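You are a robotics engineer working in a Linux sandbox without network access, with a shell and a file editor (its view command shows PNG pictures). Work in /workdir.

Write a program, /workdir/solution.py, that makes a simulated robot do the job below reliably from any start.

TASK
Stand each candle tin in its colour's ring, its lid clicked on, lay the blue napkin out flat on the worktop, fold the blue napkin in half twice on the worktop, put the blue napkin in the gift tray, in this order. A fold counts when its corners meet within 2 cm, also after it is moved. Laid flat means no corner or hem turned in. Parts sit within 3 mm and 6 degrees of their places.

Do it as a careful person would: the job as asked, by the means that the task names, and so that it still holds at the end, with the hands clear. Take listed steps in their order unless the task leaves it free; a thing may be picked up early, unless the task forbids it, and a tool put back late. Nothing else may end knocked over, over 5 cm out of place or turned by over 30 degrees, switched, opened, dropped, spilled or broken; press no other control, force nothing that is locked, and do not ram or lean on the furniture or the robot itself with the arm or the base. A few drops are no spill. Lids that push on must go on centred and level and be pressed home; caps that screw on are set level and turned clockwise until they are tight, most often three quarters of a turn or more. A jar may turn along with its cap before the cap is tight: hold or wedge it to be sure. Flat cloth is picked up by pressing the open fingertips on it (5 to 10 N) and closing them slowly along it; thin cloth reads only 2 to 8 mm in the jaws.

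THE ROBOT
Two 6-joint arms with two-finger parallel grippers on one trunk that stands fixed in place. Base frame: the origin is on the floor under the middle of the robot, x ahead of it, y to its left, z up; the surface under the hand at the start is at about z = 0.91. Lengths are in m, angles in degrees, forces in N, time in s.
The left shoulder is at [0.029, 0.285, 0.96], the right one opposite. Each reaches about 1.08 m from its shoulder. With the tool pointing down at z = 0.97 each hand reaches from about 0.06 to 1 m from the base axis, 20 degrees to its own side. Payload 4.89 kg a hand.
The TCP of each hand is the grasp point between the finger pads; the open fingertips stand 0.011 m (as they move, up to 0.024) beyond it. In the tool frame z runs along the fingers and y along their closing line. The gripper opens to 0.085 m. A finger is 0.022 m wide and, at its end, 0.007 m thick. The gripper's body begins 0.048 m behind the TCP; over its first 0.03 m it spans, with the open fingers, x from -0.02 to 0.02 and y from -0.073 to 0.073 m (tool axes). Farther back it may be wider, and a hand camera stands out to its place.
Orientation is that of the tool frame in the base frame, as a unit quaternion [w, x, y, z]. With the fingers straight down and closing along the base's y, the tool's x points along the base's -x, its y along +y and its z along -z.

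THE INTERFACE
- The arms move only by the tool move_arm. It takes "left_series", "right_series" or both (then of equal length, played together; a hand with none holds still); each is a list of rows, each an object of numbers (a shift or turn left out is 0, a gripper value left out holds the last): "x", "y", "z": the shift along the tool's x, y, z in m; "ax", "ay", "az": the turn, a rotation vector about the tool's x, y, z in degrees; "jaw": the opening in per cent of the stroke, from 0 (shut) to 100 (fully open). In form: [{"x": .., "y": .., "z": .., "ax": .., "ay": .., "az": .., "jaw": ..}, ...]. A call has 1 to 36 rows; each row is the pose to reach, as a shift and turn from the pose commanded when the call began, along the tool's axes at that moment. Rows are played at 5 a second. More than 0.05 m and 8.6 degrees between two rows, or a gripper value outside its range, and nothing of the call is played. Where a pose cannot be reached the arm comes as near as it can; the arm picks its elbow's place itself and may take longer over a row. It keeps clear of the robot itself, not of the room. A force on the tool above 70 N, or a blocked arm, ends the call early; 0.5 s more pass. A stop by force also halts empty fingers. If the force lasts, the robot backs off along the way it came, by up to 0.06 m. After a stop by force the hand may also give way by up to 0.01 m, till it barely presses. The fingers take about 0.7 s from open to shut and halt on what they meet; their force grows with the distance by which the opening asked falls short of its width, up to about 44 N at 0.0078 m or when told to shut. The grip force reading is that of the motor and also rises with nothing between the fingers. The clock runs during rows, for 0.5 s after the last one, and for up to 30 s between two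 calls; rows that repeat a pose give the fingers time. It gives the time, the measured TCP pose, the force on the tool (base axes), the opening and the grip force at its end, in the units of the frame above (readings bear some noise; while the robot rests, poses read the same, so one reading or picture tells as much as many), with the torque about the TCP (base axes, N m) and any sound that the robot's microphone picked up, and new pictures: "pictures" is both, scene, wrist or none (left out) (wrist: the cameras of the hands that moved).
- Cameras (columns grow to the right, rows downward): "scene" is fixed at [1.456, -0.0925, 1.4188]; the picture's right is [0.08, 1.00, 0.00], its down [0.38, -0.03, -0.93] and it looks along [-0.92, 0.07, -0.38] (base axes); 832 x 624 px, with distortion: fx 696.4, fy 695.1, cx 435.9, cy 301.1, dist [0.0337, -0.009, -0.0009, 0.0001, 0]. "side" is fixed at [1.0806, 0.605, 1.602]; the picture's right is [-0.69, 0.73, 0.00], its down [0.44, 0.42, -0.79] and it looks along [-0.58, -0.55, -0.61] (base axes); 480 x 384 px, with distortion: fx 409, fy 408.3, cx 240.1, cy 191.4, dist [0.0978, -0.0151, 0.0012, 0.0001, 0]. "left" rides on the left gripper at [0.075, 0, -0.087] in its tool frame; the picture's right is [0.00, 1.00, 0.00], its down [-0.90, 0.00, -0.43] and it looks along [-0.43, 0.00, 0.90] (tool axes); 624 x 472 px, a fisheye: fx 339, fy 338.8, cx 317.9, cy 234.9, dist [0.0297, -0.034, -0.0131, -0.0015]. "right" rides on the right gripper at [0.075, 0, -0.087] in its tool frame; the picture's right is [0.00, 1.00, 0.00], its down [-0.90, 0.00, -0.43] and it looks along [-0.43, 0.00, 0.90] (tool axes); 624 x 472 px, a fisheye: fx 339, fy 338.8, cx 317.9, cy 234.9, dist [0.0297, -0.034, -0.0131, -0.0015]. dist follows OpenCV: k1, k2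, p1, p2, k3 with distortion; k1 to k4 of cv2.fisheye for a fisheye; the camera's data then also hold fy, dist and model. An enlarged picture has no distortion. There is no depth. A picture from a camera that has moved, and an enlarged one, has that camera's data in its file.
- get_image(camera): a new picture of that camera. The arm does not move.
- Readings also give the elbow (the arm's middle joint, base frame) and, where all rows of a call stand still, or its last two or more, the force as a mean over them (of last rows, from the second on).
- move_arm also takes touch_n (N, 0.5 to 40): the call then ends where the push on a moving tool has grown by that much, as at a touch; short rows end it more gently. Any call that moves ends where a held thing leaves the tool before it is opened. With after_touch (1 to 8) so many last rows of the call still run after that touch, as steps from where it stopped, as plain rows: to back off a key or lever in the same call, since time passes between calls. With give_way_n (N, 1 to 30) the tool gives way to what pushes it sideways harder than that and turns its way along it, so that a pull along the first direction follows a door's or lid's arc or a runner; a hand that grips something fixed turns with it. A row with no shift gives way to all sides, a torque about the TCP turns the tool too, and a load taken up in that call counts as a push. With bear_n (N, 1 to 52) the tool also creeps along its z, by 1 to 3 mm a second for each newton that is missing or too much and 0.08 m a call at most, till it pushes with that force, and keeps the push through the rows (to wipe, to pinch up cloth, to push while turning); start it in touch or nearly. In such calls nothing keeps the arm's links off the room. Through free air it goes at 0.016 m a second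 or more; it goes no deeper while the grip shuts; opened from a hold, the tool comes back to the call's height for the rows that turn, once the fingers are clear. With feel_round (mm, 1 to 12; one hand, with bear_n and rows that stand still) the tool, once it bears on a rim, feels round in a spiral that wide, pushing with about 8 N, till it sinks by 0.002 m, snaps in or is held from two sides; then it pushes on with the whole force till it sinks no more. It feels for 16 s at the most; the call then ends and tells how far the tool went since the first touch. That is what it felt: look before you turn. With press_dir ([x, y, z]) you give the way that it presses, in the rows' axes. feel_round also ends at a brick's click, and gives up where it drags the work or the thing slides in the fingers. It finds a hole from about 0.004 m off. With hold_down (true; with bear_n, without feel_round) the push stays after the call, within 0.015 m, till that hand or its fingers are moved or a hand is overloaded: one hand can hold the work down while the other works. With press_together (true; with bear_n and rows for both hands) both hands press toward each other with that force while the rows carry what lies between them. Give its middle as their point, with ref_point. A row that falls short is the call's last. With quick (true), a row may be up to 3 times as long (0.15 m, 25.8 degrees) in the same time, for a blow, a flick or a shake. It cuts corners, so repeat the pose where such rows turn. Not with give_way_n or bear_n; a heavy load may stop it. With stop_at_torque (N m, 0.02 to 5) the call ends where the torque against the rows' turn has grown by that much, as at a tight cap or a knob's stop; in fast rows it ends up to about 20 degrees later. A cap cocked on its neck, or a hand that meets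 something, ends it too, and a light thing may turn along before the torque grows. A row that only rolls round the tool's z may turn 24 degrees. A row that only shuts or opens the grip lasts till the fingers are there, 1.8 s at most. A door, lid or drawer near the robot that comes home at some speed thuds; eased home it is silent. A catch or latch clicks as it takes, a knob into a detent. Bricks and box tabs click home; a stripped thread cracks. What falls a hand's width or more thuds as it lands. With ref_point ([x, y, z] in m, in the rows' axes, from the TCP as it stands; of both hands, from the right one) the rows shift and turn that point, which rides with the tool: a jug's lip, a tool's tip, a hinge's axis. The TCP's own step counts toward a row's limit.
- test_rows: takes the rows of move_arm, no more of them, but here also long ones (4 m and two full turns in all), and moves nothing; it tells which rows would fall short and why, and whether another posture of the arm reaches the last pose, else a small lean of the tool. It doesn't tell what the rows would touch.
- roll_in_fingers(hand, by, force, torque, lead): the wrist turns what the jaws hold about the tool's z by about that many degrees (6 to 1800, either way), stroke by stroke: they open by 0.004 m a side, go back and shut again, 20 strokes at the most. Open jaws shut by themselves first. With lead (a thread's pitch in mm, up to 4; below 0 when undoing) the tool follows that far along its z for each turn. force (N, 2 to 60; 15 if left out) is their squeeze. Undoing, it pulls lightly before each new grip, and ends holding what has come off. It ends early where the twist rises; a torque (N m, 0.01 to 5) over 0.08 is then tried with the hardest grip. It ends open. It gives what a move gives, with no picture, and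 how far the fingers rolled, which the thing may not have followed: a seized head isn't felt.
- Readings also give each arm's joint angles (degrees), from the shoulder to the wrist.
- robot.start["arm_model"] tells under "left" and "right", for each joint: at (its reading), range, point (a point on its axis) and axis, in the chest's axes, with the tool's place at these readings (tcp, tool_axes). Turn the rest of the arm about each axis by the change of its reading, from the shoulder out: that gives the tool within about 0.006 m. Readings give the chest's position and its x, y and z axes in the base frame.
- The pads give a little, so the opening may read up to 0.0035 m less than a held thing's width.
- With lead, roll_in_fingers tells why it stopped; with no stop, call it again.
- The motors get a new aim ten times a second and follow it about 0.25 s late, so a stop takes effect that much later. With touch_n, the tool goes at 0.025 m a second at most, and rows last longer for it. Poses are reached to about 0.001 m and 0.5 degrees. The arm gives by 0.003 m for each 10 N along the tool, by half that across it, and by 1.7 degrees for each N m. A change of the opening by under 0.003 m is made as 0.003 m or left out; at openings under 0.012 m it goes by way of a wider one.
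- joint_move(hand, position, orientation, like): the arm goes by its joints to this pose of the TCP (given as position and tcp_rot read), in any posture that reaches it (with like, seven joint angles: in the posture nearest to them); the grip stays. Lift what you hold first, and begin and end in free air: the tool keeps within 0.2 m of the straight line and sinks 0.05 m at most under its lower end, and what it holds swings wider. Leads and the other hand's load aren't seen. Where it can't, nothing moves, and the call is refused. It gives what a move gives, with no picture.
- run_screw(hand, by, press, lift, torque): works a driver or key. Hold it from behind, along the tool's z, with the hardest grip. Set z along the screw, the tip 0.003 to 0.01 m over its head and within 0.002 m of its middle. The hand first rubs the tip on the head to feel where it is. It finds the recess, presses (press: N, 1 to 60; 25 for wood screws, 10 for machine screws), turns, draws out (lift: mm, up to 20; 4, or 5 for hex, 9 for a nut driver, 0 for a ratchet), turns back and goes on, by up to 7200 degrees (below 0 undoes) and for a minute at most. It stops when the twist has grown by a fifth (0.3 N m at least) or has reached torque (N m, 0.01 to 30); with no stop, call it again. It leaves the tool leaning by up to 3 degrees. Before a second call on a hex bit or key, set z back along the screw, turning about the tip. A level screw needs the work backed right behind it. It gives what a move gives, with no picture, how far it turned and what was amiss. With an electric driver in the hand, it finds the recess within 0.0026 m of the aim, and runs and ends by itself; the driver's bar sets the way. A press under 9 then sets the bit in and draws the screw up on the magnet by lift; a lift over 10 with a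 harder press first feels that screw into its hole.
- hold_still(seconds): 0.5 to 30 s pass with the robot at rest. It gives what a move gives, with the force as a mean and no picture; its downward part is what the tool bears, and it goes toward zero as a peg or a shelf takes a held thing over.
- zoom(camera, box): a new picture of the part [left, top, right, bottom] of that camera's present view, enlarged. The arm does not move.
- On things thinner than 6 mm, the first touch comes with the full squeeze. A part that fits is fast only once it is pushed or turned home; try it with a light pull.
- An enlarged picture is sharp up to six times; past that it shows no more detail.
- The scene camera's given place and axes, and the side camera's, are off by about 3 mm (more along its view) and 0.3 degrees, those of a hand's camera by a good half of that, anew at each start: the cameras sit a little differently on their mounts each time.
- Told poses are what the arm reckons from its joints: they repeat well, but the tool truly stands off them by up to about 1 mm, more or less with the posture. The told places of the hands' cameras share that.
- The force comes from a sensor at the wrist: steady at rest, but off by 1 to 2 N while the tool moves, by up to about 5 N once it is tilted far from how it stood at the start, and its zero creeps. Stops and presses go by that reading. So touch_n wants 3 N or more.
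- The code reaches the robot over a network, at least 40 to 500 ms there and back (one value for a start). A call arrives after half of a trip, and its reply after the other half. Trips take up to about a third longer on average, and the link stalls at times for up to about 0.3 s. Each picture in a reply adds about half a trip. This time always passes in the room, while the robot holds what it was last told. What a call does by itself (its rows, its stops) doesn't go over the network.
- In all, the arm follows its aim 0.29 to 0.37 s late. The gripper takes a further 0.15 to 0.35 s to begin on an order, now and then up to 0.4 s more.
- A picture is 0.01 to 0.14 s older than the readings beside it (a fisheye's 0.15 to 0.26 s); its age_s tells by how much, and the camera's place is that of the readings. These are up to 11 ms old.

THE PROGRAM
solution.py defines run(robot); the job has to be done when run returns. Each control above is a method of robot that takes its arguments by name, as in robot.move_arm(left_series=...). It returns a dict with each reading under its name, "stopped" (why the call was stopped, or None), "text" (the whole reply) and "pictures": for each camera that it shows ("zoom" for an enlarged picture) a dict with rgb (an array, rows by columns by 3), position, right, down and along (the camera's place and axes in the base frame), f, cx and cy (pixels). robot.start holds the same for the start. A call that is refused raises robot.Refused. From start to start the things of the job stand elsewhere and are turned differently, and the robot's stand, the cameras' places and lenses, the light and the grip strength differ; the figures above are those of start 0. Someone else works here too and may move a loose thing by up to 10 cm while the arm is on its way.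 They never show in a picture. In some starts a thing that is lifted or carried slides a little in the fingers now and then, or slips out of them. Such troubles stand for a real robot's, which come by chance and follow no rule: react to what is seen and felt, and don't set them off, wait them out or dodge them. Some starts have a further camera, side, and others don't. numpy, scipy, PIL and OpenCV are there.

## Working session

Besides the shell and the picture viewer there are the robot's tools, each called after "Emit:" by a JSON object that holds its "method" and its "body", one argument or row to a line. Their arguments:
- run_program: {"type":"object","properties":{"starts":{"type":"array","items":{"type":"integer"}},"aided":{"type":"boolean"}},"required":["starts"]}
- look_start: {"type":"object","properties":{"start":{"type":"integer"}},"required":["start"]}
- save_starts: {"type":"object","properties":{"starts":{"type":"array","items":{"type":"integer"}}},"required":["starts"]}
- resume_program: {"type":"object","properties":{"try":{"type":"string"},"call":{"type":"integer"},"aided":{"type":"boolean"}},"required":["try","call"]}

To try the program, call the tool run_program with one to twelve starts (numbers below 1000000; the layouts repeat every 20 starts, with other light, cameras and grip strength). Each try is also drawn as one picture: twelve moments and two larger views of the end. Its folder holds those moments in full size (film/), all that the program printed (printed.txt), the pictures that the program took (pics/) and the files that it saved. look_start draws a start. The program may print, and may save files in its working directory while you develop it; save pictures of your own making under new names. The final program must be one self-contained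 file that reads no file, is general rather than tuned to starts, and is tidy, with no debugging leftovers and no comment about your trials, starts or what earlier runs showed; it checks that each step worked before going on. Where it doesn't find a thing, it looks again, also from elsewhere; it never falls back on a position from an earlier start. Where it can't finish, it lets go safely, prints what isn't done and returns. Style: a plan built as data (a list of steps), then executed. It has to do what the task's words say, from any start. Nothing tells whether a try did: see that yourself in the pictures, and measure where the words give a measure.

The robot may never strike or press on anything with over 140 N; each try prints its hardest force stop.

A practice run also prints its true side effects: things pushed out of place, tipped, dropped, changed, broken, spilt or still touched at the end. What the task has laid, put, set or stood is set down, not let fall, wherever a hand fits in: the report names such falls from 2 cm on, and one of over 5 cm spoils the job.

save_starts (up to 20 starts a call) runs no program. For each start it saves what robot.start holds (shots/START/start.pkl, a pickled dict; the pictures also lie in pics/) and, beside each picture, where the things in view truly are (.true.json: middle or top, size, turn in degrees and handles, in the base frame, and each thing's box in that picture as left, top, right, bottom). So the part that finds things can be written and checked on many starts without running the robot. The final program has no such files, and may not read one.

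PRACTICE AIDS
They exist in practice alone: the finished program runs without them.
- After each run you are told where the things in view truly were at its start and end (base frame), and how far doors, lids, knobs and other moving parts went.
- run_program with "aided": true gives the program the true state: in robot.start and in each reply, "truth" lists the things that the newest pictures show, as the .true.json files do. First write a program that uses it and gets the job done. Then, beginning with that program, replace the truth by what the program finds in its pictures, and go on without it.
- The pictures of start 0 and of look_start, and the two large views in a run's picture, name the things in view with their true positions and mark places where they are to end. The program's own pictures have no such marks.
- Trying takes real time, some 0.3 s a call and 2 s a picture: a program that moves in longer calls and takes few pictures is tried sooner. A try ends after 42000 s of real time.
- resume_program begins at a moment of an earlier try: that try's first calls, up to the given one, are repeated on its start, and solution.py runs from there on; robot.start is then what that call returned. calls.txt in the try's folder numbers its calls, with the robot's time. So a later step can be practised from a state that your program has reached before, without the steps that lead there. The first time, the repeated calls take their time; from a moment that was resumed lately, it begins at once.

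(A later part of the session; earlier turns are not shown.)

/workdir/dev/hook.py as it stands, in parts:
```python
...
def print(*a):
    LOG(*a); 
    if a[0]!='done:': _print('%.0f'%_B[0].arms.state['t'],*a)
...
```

View /workdir/v/t.jpg

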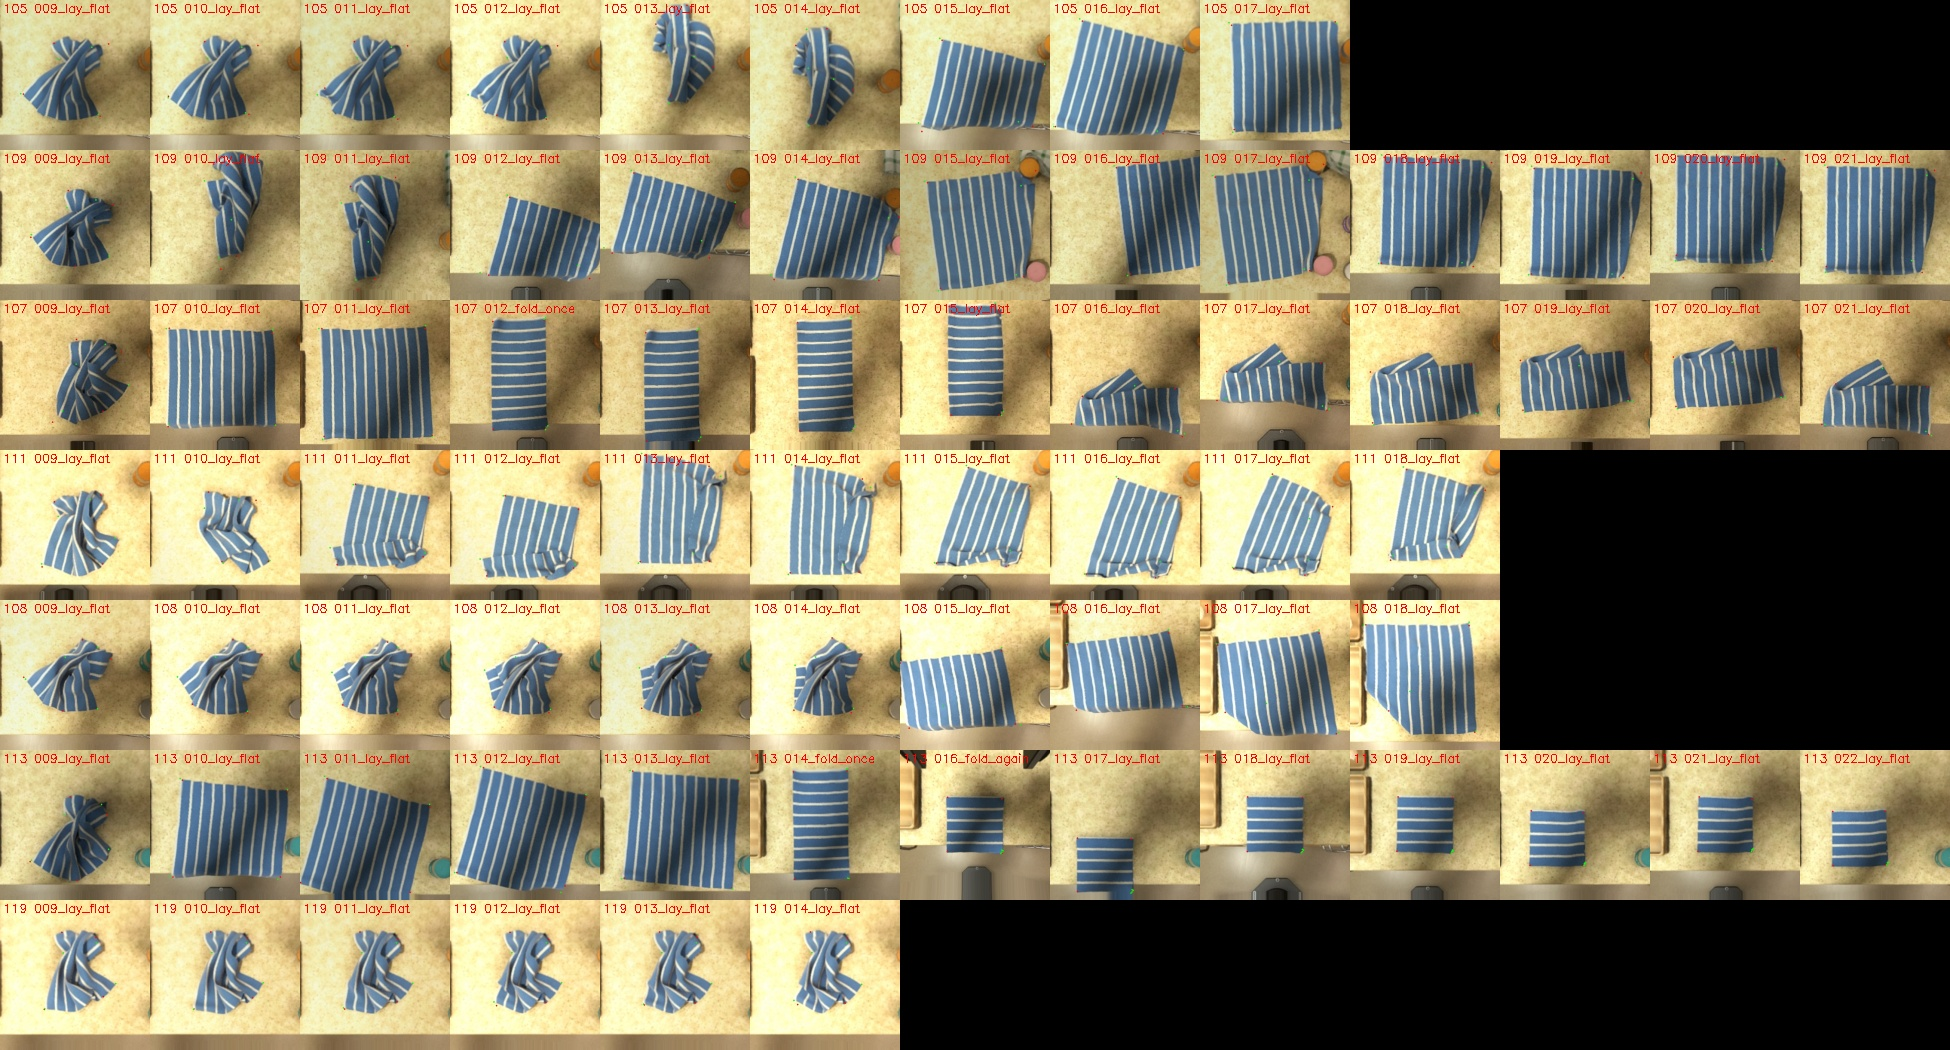

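```bash
cd /workdir; python3 - <<'E'
import re,glob,numpy as np
from numpy import array
for d in sorted(glob.glob('runs/020_start*')):
    L=open(d+'/log.txt').read().split('\n'); out=[]
    for i,l in enumerate(L):
        if ' hem {' in l:
            s=eval(l[l.index('{'):]); h=next((x for x in L[i+1:i+6] if ' held ' in x),''); w=re.findall(r'\((0\.?\d*),',h)
            hf=next((x.split()[2][:5] for x in L[i+1:i+9] if ' half ' in x),'-')
            out.append('%.0f:%s>%s'%(1000*np.linalg.norm(s['left'][0]-s['right'][0]),'/'.join('%.1f'%(1000*float(a)) for a in w),hf))
    print(d[-3:],' '.join(out))
E
grep -v 'held\|fit\|discs' runs/020_start113/log.txt | awk '/forced/{f=1} f' | cut -c1-200 | head -16;  grep -v 'fit\|discs' runs/020_start111/log.txt | awk '/right camera/{f=1} f' | cut -c1-200 | head -10; grep -v 'held\|fit\|discs' runs/020_start113/log.txt | awk '/right camera/{f=1} f' | cut -c1-200 | head -14
```

```text
100 167:0.0/0.0>- 162:2.0/0.0>- 159:0.4/0.0>- 170:2.0/2.0>0.129 263:2.0/10.4>0.135
102 155:1.7/2.0>0.128
103 173:2.0/1.6>0.126 263:1.6/2.0>0.134 251:2.0/2.0>0.129 254:1.6/2.0>0.129 256:2.0/6.0>0.128 253:1.6/1.6>0.126
105 169:>- 165:1.6/0.0>- 163:0.7/1.6>- 176:2.1/1.6>- 189:2.1/2.1>0.130
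107 166:1.6/2.1>0.120 272:2.1/0.8>- 256:1.6/2.3>0.129 257:1.6/3.1>0.131 258:1.6/2.3>0.132 260:2.1/2.3>0.133
108 164:0.0/1.9>- 160:0.0/1.6>- 147:0.0/1.9>- 162:0.0/1.9>- 148:0.0/1.6>- 135:1.6/1.9>0.125
109 173:2.0/2.0>- 163:2.0/2.0>0.120 201:2.0/2.0>0.102 218:2.0/2.0>0.113 225:2.0/2.0>0.113 226:2.0/2.0>0.113
111 174:2.1/1.3>- 109:2.1/2.3>0.095 172:2.1/1.7>0.087 188:2.1/3.6>0.098 147:0.0/2.1>- 160:1.7/2.1>0.084
113 173:2.2/2.2>0.124 121:0.0/2.5>- 116:0.0/3.2>- 117:0.0/0.0>- 119:0.0/5.0>-
119 157:2.1/0.0>- 148:0.0/0.0>- 141:0.0/0.0>- 144:2.1/0.0>- 141:0.0/0.0>- 128:0.8/0.0>-
203 trouble with "the napkin folded twice": forced
209 CLOTH q17 ['lay_flat'] sides [148 140 144 143] bulge 4 area 0.244 turn 0 blunt 2 [[440, 88], [441, -60], [581, -56], [584, 87]]
209   TRUE [[444, -61, 905], [440, -58, 912], [437, -55, 905], [446, -58, 907]] open 0.27 top 0.926 d [ 4  8  8  9  9 10]
211 CLOTH q18 ['lay_flat'] sides [145 144 146 145] bulge 3 area 0.252 turn -1 blunt 1 [[440, 88], [439, -57], [583, -58], [585, 87]]
211   TRUE [[444, -61, 905], [440, -58, 912], [437, -55, 905], [446, -58, 907]] open 0.27 top 0.926 d [ 4  8  8  9  9 10]
227 CLOTH q19 ['lay_flat'] sides [145 146 145 145] bulge 3 area 0.253 turn -1 blunt 2 [[511, 90], [508, -55], [654, -58], [656, 87]]
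227   TRUE [[512, -60, 911], [510, -57, 915], [506, -55, 912], [514, -58, 912]] open 0.27 top 0.922 d [3 5 5 5 8 9]
227 hem {'left': (array([ 0.52029486, -0.04369055]), -9.872825984485331), 'right': (array([ 0.64116999, -0.04789605]), 180.49278875915675)}
249 trouble with "the napkin laid out flat": the fingers did not take the cloth
264 CLOTH q20 ['lay_flat'] sides [143 140 140 146] bulge 5 area 0.245 turn 0 blunt 2 [[511, 80], [511, -62], [651, -63], [657, 77]]
264   TRUE [[518, -67, 911], [515, -64, 918], [511, -63, 911], [517, -65, 911]] open 0.25 top 0.928 d [2 6 7 8 8 8]
265 CLOTH q21 ['lay_flat'] sides [144 141 141 146] bulge 5 area 0.245 turn 0 blunt 3 [[511, 81], [510, -64], [651, -63], [657, 77]]
265   TRUE [[518, -67, 911], [515, -64, 918], [511, -63, 911], [517, -65, 911]] open 0.25 top 0.928 d [2 6 7 8 8 8]
265 hem {'left': (array([ 0.52504144, -0.04584826]), -1.2941722707107175), 'right': (array([ 0.64070512, -0.04824414]), 184.78068055984082)}
286 trouble with "the napkin laid out flat": the fingers did not take the cloth
300 CLOTH q22 ['lay_flat'] sides [142 144 140 146] bulge 4 area 0.245 turn 2 blunt 2 [[509, 73], [512, -69], [656, -66], [655, 73]]
44 done: the right camera calibrated
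50 CLOTH q9 ['lay_flat'] sides [162 184 125 176] bulge 43 area 0.310 turn -9 blunt 10 [[409, -1], [417, -163], [601, -158], [582, -34]]
50   TRUE [[544, -44, 911], [589, -129, 911], [486, -196, 911], [417, 0, 911]] open 0.35 top 0.962 d [ 96 123 134 163 208 215]
50 hem {'left': (array([ 0.42542135, -0.02207339]), -102.33856013327143), 'right': (array([ 0.47351081, -0.18884133]), 157.61629700315484)}
74 held [(0.0021, 40.0, [0.2, -0.1, 0.3]), (0.0013, 39.6, [-0.9, -0.3, 0.4])]
78   TEXT ['left', 'right'] {} stopped in row 6 (right hand): the held thing left the tool; the commanded pose is now the measured one
78 trouble with "the napkin laid out flat": stopped in row 6 (right hand): the held thing left the tool
96 CLOTH q10 ['lay_flat'] sides [124 166 129 188] bulge 41 area 0.275 turn 16 blunt 19 [[423, -81], [424, -205], [587, -173], [608, -45]]
96   TRUE [[566, -34, 911], [588, -126, 911], [426, -209, 911], [419, -84, 911]] open 0.3 top 0.955 d [ 95 125 155 174 182 224]
96 hem {'left': (array([ 0.59699892, -0.05075382]), -83.75767827604801), 'right': (array([ 0.55959001, -0.15272316]), 46.59549695925409)}
41 done: the right camera calibrated
46 CLOTH q9 ['lay_flat'] sides [135 192 110 204] bulge 46 area 0.306 turn -27 blunt 10 [[520, 80], [471, -46], [647, -125], [694, -26]]
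46   TRUE [[647, -10, 911], [673, -110, 911], [554, -129, 911], [525, 77, 911]] open 0.32 top 0.969 d [103 121 150 151 208 238]
46 hem {'left': (array([0.52372603, 0.05412794]), -119.67526772492977), 'right': (array([ 0.55099174, -0.11640546]), 149.1820446218791)}
68 half 0.12434701257386177
80 CLOTH q10 ['lay_flat'] sides [287 229 283 261] bulge 11 area 0.803 turn -5 blunt 6 [[449, 99], [450, -188], [677, -207], [709, 74]]
80   TRUE [[713, 80, 911], [682, -206, 915], [444, -180, 845], [452, 108, 877]] open 0.84 top 0.916 d [249 265 288 290 380 391]
96 CLOTH q11 ['lay_flat'] sides [294 235 285 288] bulge 19 area 0.907 turn -14 blunt 2 [[491, 143], [466, -150], [695, -203], [770, 72]]
96   TRUE [[775, 79, 911], [700, -202, 914], [439, -135, 874], [492, 149, 913]] open 0.96 top 0.919 d [272 291 292 292 400 408]
96 trouble with "the napkin laid out flat": it does not lie flat yet
100 CLOTH q12 ['lay_flat'] sides [291 245 285 289] bulge 24 area 0.947 turn -14 blunt 3 [[491, 143], [456, -146], [694, -203], [771, 72]]
100   TRUE [[775, 79, 911], [700, -202, 914], [439, -135, 874], [492, 149, 913]] open 0.96 top 0.919 d [272 291 292 292 400 408]
116 CLOTH q13 ['lay_flat'] sides [289 290 283 287] bulge 5 area 0.977 turn -5 blunt 3 [[494, 104], [468, -184], [757, -202], [781, 81]]
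116   TRUE [[783, 88, 911], [760, -203, 912], [467, -185, 916], [493, 110, 913]] open 0.99 top 0.92 d [291 292 294 296 411 418]
```

```bash
cd /workdir; cat mk.sh nap.sh; wc -l src/*.py dev/*.py
```

```text
cat src/[a-g]_*.py src/z_run.py dev/hook.py $@ > solution.py && python -c "import solution"
# nap.sh RUN : short napkin report per start
for d in runs/$1_start*; do echo "== ${d#*start}"; grep -v 'done:\|cal \|  fit\|discs\|held\|{.off\| hem \|near end' $d/log.txt | awk -v pat="${2:-fold_once}" '$0~pat{f=1} f' | sed -e 's/TRUE .*open/TRUE/' -e 's/ blunt \([0-9]*\) .*/ blunt \1/' -e 's/CLOTH //' | cut -c1-${3:-170} | awk '/TRUE/{$1="";printf "%s",$0;next}{printf "%s%s",(NR>1?"\n":""),$0}END{print ""}'; done
    62 src/a_head.py
   101 src/b_see.py
   204 src/c_find.py
   206 src/d_arms.py
   136 src/e_bench.py
   165 src/f_tins.py
   386 src/g_napkin.py
    48 src/z_run.py
    13 dev/e1.py
    18 dev/e2.py
    26 dev/e3.py
    62 dev/e4.py
    61 dev/e5.py
    63 dev/e6.py
    84 dev/e7.py
    22 dev/fake.py
    71 dev/hook.py
    24 dev/k1.py
    11 dev/k2.py
    12 dev/lib.py
    13 dev/naponly.py
    12 dev/naprec.py
    25 dev/prof.py
     9 dev/sv.py
    28 dev/t_corner.py
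    27 dev/t_det.py
    16 dev/t_det2.py
    21 dev/t_ear.py
     6 dev/t_end.py
    17 dev/t_fit.py
    10 dev/t_mask.py
    52 dev/t_path.py
     6 dev/t_span.py
   203 dev/xlib.py
  2220 total
```

```bash
cd /workdir; cat src/g_napkin.py
```

```text
# ---------------------------------------------------------------- the napkin: looking and holding

OVERHANG = 0.015  # how far the napkin's end stands over the worktop's edge to be gripped
SCOOP = -60  # lean of a hand that grips it there
ABREAST = 0.05  # half the distance between two hands that hold one end of the folded napkin
EVEN, REACHING = (12, 12), (2, 25)  # how far the left and the right one then lean away from the other

# Length and breadth of the napkin's blue as seen from above, and how far an outline may be off them.
Form = namedtuple('Form', 'long short slack blunt bulge')
FLAT = Form(0.288, 0.285, 0.012, 0.0085, 0.018)
DOUBLED = Form(0.283, 0.142, 0.014, 0.02, 0.014)
QUARTERED = Form(0.147, 0.145, 0.015, 0.02, 0.014)


def lane(bench):
    """y of the middle of the strip of worktop on which the napkin is worked."""
    return bench.tray[1] - 0.475


def bed(bench):
    """The middle of the napkin's place in the tray."""
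    return bench.tray + turned(NAPKIN_BED, bench.tray_turn)


def look_at_napkin(bench, xy=None, height=0.42):
    """Finds the napkin and looks at it from straight above."""
    home = np.array([bench.edge + 0.16, lane(bench)])
    for guess in (home if xy is None else xy, home + [0, 0.22], home - [0, 0.25], home + [0.18, 0]):
        for _ in range(3):
            pic = bench.look_down('left' if guess[1] > -0.08 else 'right', guess, height)
            view = TopView(pic, guess, 0.3, TABLE + 0.002)
            mask = blue(view) * (view.xy[..., 0] > bench.edge - 0.06)
            points = outline(view, mask)
            if points is None:
                break
            cloth = Cloth(view, mask, points)
            LOGCLOTH(cloth)
            if apart(cloth.centre, guess) < 0.06:
                return cloth
            guess = cloth.centre
    raise Trouble('the napkin is not to be seen')


def lies_as(cloth, form):
    """Whether the outline is a clean rectangle of this form."""
    short, long = sorted((cloth.sides[:2] + cloth.sides[2:]) / 2)
    return (cloth.blunt < form.blunt and cloth.bulge < form.bulge and np.abs(cloth.sides[:2] - cloth.sides[2:]).max() < 0.02
            and max(abs(long - form.long), abs(short - form.short)) < form.slack)


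def last_seen(bench, form):
    """The napkin as the step before left it or, after a trouble, as it is now."""
    cloth, bench.cloth = bench.cloth or look_at_napkin(bench), None
    if not lies_as(cloth, form):
        raise Rumpled('it is out of shape')
    return cloth


def pair(middle, height, half, turn=0.0, lean=0.0, yaw=None, width=0.0, splay=(0, 0)):
    """Both hands, half from the middle on either side, leaning about the line between them.
    Their cameras are on the outside, unless a yaw is given for both."""
    return {hand: within_reach(hand, by_tips(at(middle + turned([0, side * half], turn), TABLE + height),
                                             width, turn + (yaw or -90 * side), turned([0, lean], turn), outward))
            for (hand, side), outward in zip(SIDE.items(), splay)}


def pair_of(left, right):
    """Middle, half distance and turn of two spots."""
    return (left + right) / 2, apart(left, right) / 2, heading(turned(left - right, -90))


def go_through(arms, stations, **options):
    return arms.go({hand: [station[hand] for station in stations] for hand in stations[0]}, **options)


def part(arms, xy, splay):
    """Takes the two hands up over xy and away from each other."""
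    go_through(arms, [pair(xy, 0.16, ABREAST, lean=-30, splay=splay), pair([xy[0], min(xy[1], 0.1)], 0.18, 0.2, lean=-20)])


def come_down(bench, spots, width):
    """Brings the fingertips of the hands just over their spots on the worktop, given as (xy, yaw)."""
    arms = bench.arms
    close = len(spots) == 2 and apart(*(xy for xy, _ in spots.values())) < 0.17
    goals = {hand: within_reach(hand, by_tips(at(xy, TABLE + 0.004), width, yaw, (-12 * SIDE[hand] * close, 0)))
             for hand, (xy, yaw) in spots.items()}
    above = {hand: within_reach(hand, shifted(goal, z=0.06)) for hand, goal in goals.items()}
    if len(goals) == 1:
        bench.travel(*next(iter(above.items())), width=width)
    else:
        arms.go({hand: [within_reach(hand, shifted(p, y=0.08 * SIDE[hand] * close, z=SAFE + 0.03 - p[2])), p]
                 for hand, p in above.items()}, width=width)
    arms.move({hand: shifted(goal, z=0.015) for hand, goal in goals.items()}, step=0.02)
    arms.move(goals, step=0.008)


def holds_cloth(arms, hand, least=0.0006, most=0.0135):
    return least < arms.width(hand) < most


def check_held(arms, hands=HANDS):
    LOG('held', [(arms.width(h), arms.state[h + '_finger_force'], np.round(arms.force(h), 1).tolist()) for h in hands])
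    if not all(holds_cloth(arms, hand) for hand in hands):
        raise Trouble('the cloth slipped out of the fingers')


def pinch(bench, spots, width):
    """Presses the open fingertips on the cloth and closes them along it."""
    arms = bench.arms
    come_down(bench, spots, width)
    widths = [width, width, *np.linspace(width, 0, 6), 0, 0]
    arms.play({hand: [(arms.aim[hand], w) for w in widths] for hand in spots}, bear_n=7)
    arms.move({hand: shifted(arms.measured(hand), z=0.002) for hand in spots}, width=0.0, rest=2)
    LOG('held', [(arms.width(h), arms.state[h + '_finger_force'], np.round(arms.force(h), 1).tolist()) for h in spots])
    if not all(holds_cloth(arms, hand, least=0.0012) for hand in spots):
        raise Trouble('the fingers did not take the cloth')


def pull_taut(arms, place, half):
    """Draws the hands apart till the cloth between them is taut; place gives their poses for a half distance."""
    arms.move(place(half), step=0.004, touch_n=3)
    check_held(arms)
    tips = [arms.measured(h)[:3] + attitude(arms.measured(h)).apply([0, 0, fingertips(0)]) for h in HANDS]
    return apart(*tips) / 2 - 0.0015


def slide(bench, cloth, shifts):
    """Draws the left and the right side of the napkin along x, with fingertips pressed on its leading end."""
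    arms, ahead = bench.arms, np.mean(shifts) > 0
    spots = {}
    for hand, k, shift in zip(HANDS, (3, 2) if ahead else (0, 1), shifts):
        corner = cloth.nearest(cloth.corners[k])
        xy = corner + 0.024 * unit(turned([-1 if ahead else 1, -SIDE[hand]], cloth.turn))
        spots[hand] = (np.array([max(xy[0], bench.edge + 0.014 - min(shift, 0)), xy[1]]), -90 * SIDE[hand])
    if spots['left'][0][1] - spots['right'][0][1] < 0.09:
        spots = {'left': (cloth.heart, 0)}
    come_down(bench, spots, 0.0)
    ends = {hand: shifted(arms.aim[hand], shift, 0.001 * SIDE[hand]) for hand, shift in zip(spots, shifts)}
    arms.play({hand: [(arms.aim[hand], None)] * 2 for hand in spots}, bear_n=3.5)
    arms.move({hand: within_reach(hand, raised(end, arms.aim[hand][2])) for hand, end in ends.items()},
              step=0.01, rest=1, bear_n=3.5)
    arms.go({hand: [shifted(arms.aim[hand], z=0.04), within_reach(hand, shifted(raised(arms.aim[hand], SAFE), y=0.06 * SIDE[hand]))]
             for hand in spots})
    return look_at_napkin(bench, cloth.centre + [np.mean(shifts), 0])


def lay_down(bench, hands):
    """Trails the cloth that these hands hold down onto the middle of the worktop."""
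    arms = bench.arms
    height = max(np.mean([arms.aim[hand][2] for hand in hands]) - TABLE, 0.1)
    for other in set(HANDS) - set(hands):
        arms.move({other: [raised(arms.aim[other], TABLE + height), pose((0.5, lane(bench) + 0.45 * SIDE[other], 1.2))]})
    x, y = np.mean([arms.aim[hand][:2] for hand in hands], axis=0)
    for place in ((x, y, height), (bench.edge + 0.08 + 0.7 * height, lane(bench), height), (bench.edge + 0.08, lane(bench), 0.04)):
        shift = np.add(place, [0, 0, TABLE]) - np.mean([arms.aim[hand][:3] for hand in hands], axis=0)
        arms.move({hand: within_reach(hand, shifted(arms.aim[hand], *shift)) for hand in hands}, step=0.03)
    bench.hem_faces = (1, 0)


# ---------------------------------------------------------------- the napkin: laying it flat

def fetch_back(bench, cloth):
    """Takes the napkin off the tray and onto the worktop."""
    arms = bench.arms
    pinch(bench, {'left': (cloth.heart, -90)}, 0.04)
    arms.go({'left': within_reach('left', raised(arms.aim['left'], TABLE + 0.3))}, step=0.03)
    lay_down(bench, ['left'])
    arms.grip(['left'], 0.03)


def all_on_top(bench, cloth):
    """Draws the napkin in till none of it hangs over the worktop's edge."""
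    for _ in range(3):
        if cloth.points[:, 0].min() > bench.edge + 0.003:
            break
        spread = cloth.area > 0.7 * NAPKIN ** 2
        shifts = bench.edge + NAPKIN + 0.024 - cloth.corners[[3, 2], 0]
        cloth = slide(bench, cloth, np.maximum(shifts, 0.01) if spread else (0.07, 0.07))
    return cloth


def shake_out(bench, cloth):
    """Lifts the napkin by the ends of a hem, draws it taut and trails it over the worktop.
    A whole hem is let go just beyond the edge, where it drops open."""
    arms, y = bench.arms, lane(bench)
    corners = sorted(find_hem(cloth.view, cloth.mask, bench.hem_faces), key=lambda corner: -corner.xy[1])
    depth = (0.011, 0.016, 0.021)[bench.misses % 3]
    spots = {hand: (c.xy + 0.012 * c.along + depth * c.inward, heading(turned(c.along, 90 * SIDE[hand])) - 90 * SIDE[hand])
             for hand, c in zip(HANDS, corners)}
    LOG('hem', spots)
    bench.misses += 1
    pinch(bench, spots, 0.032)
    bench.misses = 0
    middle, half, turn = pair_of(*(xy for xy, _ in spots.values()))
    arms.go({hand: within_reach(hand, shifted(arms.aim[hand], z=0.06)) for hand in HANDS}, step=0.03)
    high, splay = np.array([bench.edge + 0.2, y]), EVEN if half < 0.085 else (0, 0)
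    go_through(arms, [pair(middle + (high - middle) * t, 0.08 + 0.215 * t, half, turn * (1 - t), -20 * t, splay=splay)
                      for t in (0.3, 0.65, 1)], step=0.04)
    FAIL('drop', bench)
    check_held(arms)
    half = pull_taut(arms, lambda h: pair(high, 0.295, h, lean=-20, splay=splay), 0.145)
    LOG('half', half)
    bench.hem_faces = (1, 0)
    end = bench.edge + (0 if half > 0.12 else 0.06)
    way = ((0.32, 0.29, -35), (0.32, 0.285, -35), (0.28, 0.225, -30), (0.12, 0.05, -5), (0.03, 0.01, 0), (-0.008, 0.006, 0))
    go_through(arms, [pair([min(end + x, bench.edge + 0.32), y], z, half, lean=lean, splay=splay) for x, z, lean in way], step=0.03)
    check_held(arms)
    arms.go(pair([end - 0.02, y], 0.006, half, splay=splay), width=0.03, rest=2)
    go_through(arms, [pair([end - 0.02, y], 0.12, half, splay=splay), pair([end, y], 0.13, max(half, 0.13))])


def lay_flat(bench):
    cloth = look_at_napkin(bench)
    if cloth.centre[1] > bed(bench)[1] - 0.12:
        fetch_back(bench, cloth)
        cloth = look_at_napkin(bench)
    cloth = all_on_top(bench, cloth)
    if not lies_as(cloth, FLAT):
        shake_out(bench, cloth)
        cloth = all_on_top(bench, look_at_napkin(bench, np.array([bench.edge + 0.13, lane(bench)])))
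    if not lies_as(cloth, FLAT):
        if cloth.area > 0.85 * NAPKIN ** 2:
            bench.hem_faces = (-1, 0)
        raise Trouble('it does not lie flat yet')
    bench.cloth = cloth


# ---------------------------------------------------------------- the napkin: folding it and putting it in

def fold_once(bench):
    """Lifts the napkin along its middle line and lays it down doubled, one end over the worktop's edge."""
    arms, cloth = bench.arms, last_seen(bench, FLAT)
    left, right = cloth.middle_of(3), cloth.middle_of(1)
    across, inset = unit(left - right), 0.012
    white_left = cloth.whiteness(3) > cloth.whiteness(1)
    left, right = left + across * (STRIPE * white_left - inset), right - across * (STRIPE * (not white_left) - inset)
    bench.hem_faces, bench.white_far = (-1, 0), white_left
    pinch(bench, {'left': (left, heading(across)), 'right': (right, heading(across))}, 0.034)
    middle, half, turn = pair_of(left, right)

    def hanging(xy, half, turn):
        return pair(xy, 0.17, half, turn, yaw=90)

    arms.go(hanging(middle, half, turn), step=0.025)
    half = pull_taut(arms, lambda h: hanging(middle, h, turn), half + 0.008)
    LOG('half', half, white_left, cloth.whiteness(3), cloth.whiteness(1))
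    crease = np.array([bench.edge - OVERHANG + NAPKIN / 2 + V.get('over', 0), min(lane(bench) + 0.11, 0.125)])

    def along(run, z, lean):
        return pair(crease + [0, run], z, half, -90, lean, yaw=90)

    start = crease - [0, 0.22]
    go_through(arms, [hanging(middle + (start - middle) * t, half, turn - (90 + turn) * t)
                      for t in np.linspace(0, 1, 9)[1:]], rest=2)
    check_held(arms)
    way = ((-0.22, 0.142, 0), (-0.15, 0.119, -10), (-0.1, 0.083, -20), (-0.05, 0.035, -35), (0, 0.012, -35))
    go_through(arms, [along(*stop) for stop in way], step=0.02)
    check_held(arms)
    bench.hem_faces = (0, -1)
    arms.go(along(0, 0.016, -35), width=max(map(arms.width, HANDS)) + 0.012, rest=2)
    go_through(arms, [along(0.025, 0.03, -35), along(0.025, 0.09, -20)], step=0.015)
    arms.go({hand: pose((bench.edge + 0.1, 0.22 * SIDE[hand], SAFE + 0.07)) for hand in HANDS})
    bench.cloth = look_at_napkin(bench, crease - [0, 0.07])
    FAIL('f1', bench)
    if not lies_as(bench.cloth, DOUBLED):
        raise Rumpled('the corners do not meet')


def end_at_edge(bench, form):
    """Sees to it that the napkin's near end stands the right way over the edge; gives its left and right corner.
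    An end that stands far over it droops, so the doubled napkin is measured from its far end."""
    cloth = last_seen(bench, form)
    for _ in range(3):
        ends = cloth.corners[:2].copy()
        if form is DOUBLED:
            ends[:, 0] = np.minimum(ends[:, 0] - STRIPE * (not bench.white_far),
                                    cloth.corners[[3, 2], 0] + STRIPE * bench.white_far - NAPKIN - 0.002)
        over = bench.edge - ends[:, 0]
        LOG('near end', np.round(over, 4), bench.white_far)
        if over.min() > 0.004 and over.max() < 0.027 and 0.01 < over.mean() < 0.023:
            return ends
        if np.abs(over).max() > 0.12 or cloth.sides[1] < cloth.sides[0] - 0.03:
            break
        cloth = slide(bench, cloth, over - OVERHANG)
        if not lies_as(cloth, form):
            break
    raise Rumpled('its end does not stand over the edge')


def grip_overhang(bench, y, splay):
    """Takes all layers of the end that stands over the worktop's edge between the fingers of both hands."""
    arms = bench.arms

    def lower_tips(run, z, width):
        middle = np.array([run, z]) + turned([width / 2, 0], -SCOOP)
        return pair([bench.edge + middle[0], y], middle[1], ABREAST, lean=SCOOP, width=width, splay=splay)

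    go_through(arms, [pair([bench.edge + 0.05, y], 0.16, half, lean=-20, width=0.06, splay=splay) for half in (0.17, ABREAST)]
               + [lower_tips(-0.045, 0.03, 0.06)], width=0.06)
    go_through(arms, [lower_tips(-0.042, -0.036, 0.06), lower_tips(-0.022, -0.036, 0.06)], step=0.02)
    arms.move(lower_tips(-0.008, -0.036, 0.06), step=0.005, touch_n=8)
    rise = [(z, w, w) for z, w in zip(np.linspace(-0.032, -0.008, 6), np.linspace(0.055, 0.03, 6))]
    rise += [(-0.008, 0.03, w) for w in (0.03, 0.02, 0.01, 0, 0, 0, 0)]
    arms.play({hand: [(lower_tips(-0.008, z, w)[hand], opening) for z, w, opening in rise] for hand in HANDS})
    LOG('held', [(arms.width(h), arms.state[h + '_finger_force'], np.round(arms.force(h), 1).tolist()) for h in HANDS])
    if not all(holds_cloth(arms, hand, 0.0012, 0.008) for hand in HANDS):
        arms.grip(HANDS, 0.03, rows=4)
        go_through(arms, [lower_tips(-0.05, -0.008, 0.03), lower_tips(-0.05, 0.04, 0.03)], step=0.01)
        part(arms, [bench.edge + 0.05, y], splay)
        raise Trouble('the fingers did not take its end cleanly')


def fold_again(bench):
    """Draws the doubled napkin over the edge by one end till the other end stands over it, and lays end on end."""
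    arms, held = bench.arms, end_at_edge(bench, DOUBLED)
    (x, y), half, askew = pair_of(*held)
    grip_overhang(bench, y, EVEN)
    bench.white_far = not bench.white_far
    bite = bench.edge + 0.001 - x
    flap = NAPKIN / 2 - bite

    def along(run, z, lean):
        return pair([bench.edge - OVERHANG + run, y], z, ABREAST, lean=lean, splay=EVEN)

    def page(angle):
        return NAPKIN / 2 + flap * np.cos(np.radians(angle)), 0.012 + 0.8 * flap * np.sin(np.radians(angle))

    way = ((0.035, 0.05, -55), (0.06, 0.15, -35), (0.05, 0.25, -20), (0.03, 0.3, -15), (-0.04, 0.3, -15))
    go_through(arms, [along(*stop) for stop in way], step=0.03, rest=3)
    check_held(arms)
    way = ((-0.04, 0.24, -10), (0.03, 0.2, -5), (0.12, 0.14, 0), (0.21, 0.06, 15), (NAPKIN - bite - 0.005, 0.018, 20))
    go_through(arms, [along(*stop) for stop in way], step=0.02)
    check_held(arms)
    go_through(arms, [along(*page(angle), 20 - angle * 20 / 105) for angle in range(15, 106, 15)], step=0.02, rest=2)
    found = find_end(bench.eyes.picture('left'), np.array([bench.edge, y]))
    if not found:
        raise Rumpled('its other end is not to be seen')
    corner, turn = found
    base = corner - turned([STRIPE * (not bench.white_far), half], turn)
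    LOG('base', np.round(base - [bench.edge, y], 4), round(turn, 1), round(askew, 1))

    def over_base(run, z, lean, width=0.0):
        return pair(base + turned([run, 0], turn), z, ABREAST, turn - askew, lean, width=width, splay=EVEN)

    go_through(arms, [over_base(*page(angle), SCOOP * min((angle - 105) / 60, 1)) for angle in range(120, 181, 15)], step=0.02)
    check_held(arms)
    gap = max(map(arms.width, HANDS)) + 0.01
    arms.go(over_base(bite, 0.01 + gap / 2, SCOOP, gap), width=gap, rest=3)
    go_through(arms, [over_base(-0.025, z + gap / 2, SCOOP, gap) for z in (0.008, 0.045)], step=0.01)
    part(arms, [bench.edge + 0.05, y], EVEN)
    bench.cloth = look_at_napkin(bench, base + [NAPKIN / 4, 0], 0.3)
    FAIL('f2', bench)
    if not lies_as(bench.cloth, QUARTERED):
        raise Rumpled('the corners do not meet')


def put_in_tray(bench):
    """Grips all layers of the folded napkin, carries it to the tray and lays it in, creased side first."""
    arms = bench.arms
    bench.survey_tray()
    (x, y), _, askew = pair_of(*end_at_edge(bench, QUARTERED))
    grip_overhang(bench, y, REACHING)

    def in_bed(run, z, lean, width=0.0):
        return pair(bed(bench) + turned([run + bench.edge - OVERHANG - x, 0], bench.tray_turn), TRAY_FLOOR - TABLE + z,
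                    ABREAST, bench.tray_turn - askew, lean, width=width, splay=REACHING)

    lift = ((0.015, 0.05, -55), (0.05, 0.13, -50), (0.07, 0.19, -50))
    go_through(arms, [pair([bench.edge + run, y], z, ABREAST, lean=lean, splay=REACHING) for run, z, lean in lift]
               + [in_bed(0.03, 0.185, -50), in_bed(0.061, 0.16, -50)], step=0.025, rest=3)
    check_held(arms)
    way = ((0.061, 0.13, -50), (0.034, 0.11, -50), (0.002, 0.085, -50), (-0.026, 0.055, -45), (-0.044, 0.028, -40),
           (-0.048, 0.016, -35), (-0.054, 0.016, -35))
    go_through(arms, [in_bed(*stop) for stop in way], step=0.012)
    check_held(arms)
    gap = max(map(arms.width, HANDS)) + 0.013
    arms.go(in_bed(-0.055, 0.02, -35, gap), width=gap, rest=3)
    go_through(arms, [in_bed(-0.073, 0.042, -35, gap), in_bed(-0.08, 0.1, -35, gap)], step=0.01)
    part(arms, bed(bench) - [0.06, 0], REACHING)
    cloth = look_at_napkin(bench, bed(bench), 0.3)
    LOG('in bed', np.round(cloth.centre - bed(bench), 3))
    FAIL('tray', bench)
    if apart(cloth.centre, bed(bench)) > 0.03 or not lies_as(cloth, QUARTERED):
        raise Rumpled('it does not lie folded in its place')
```

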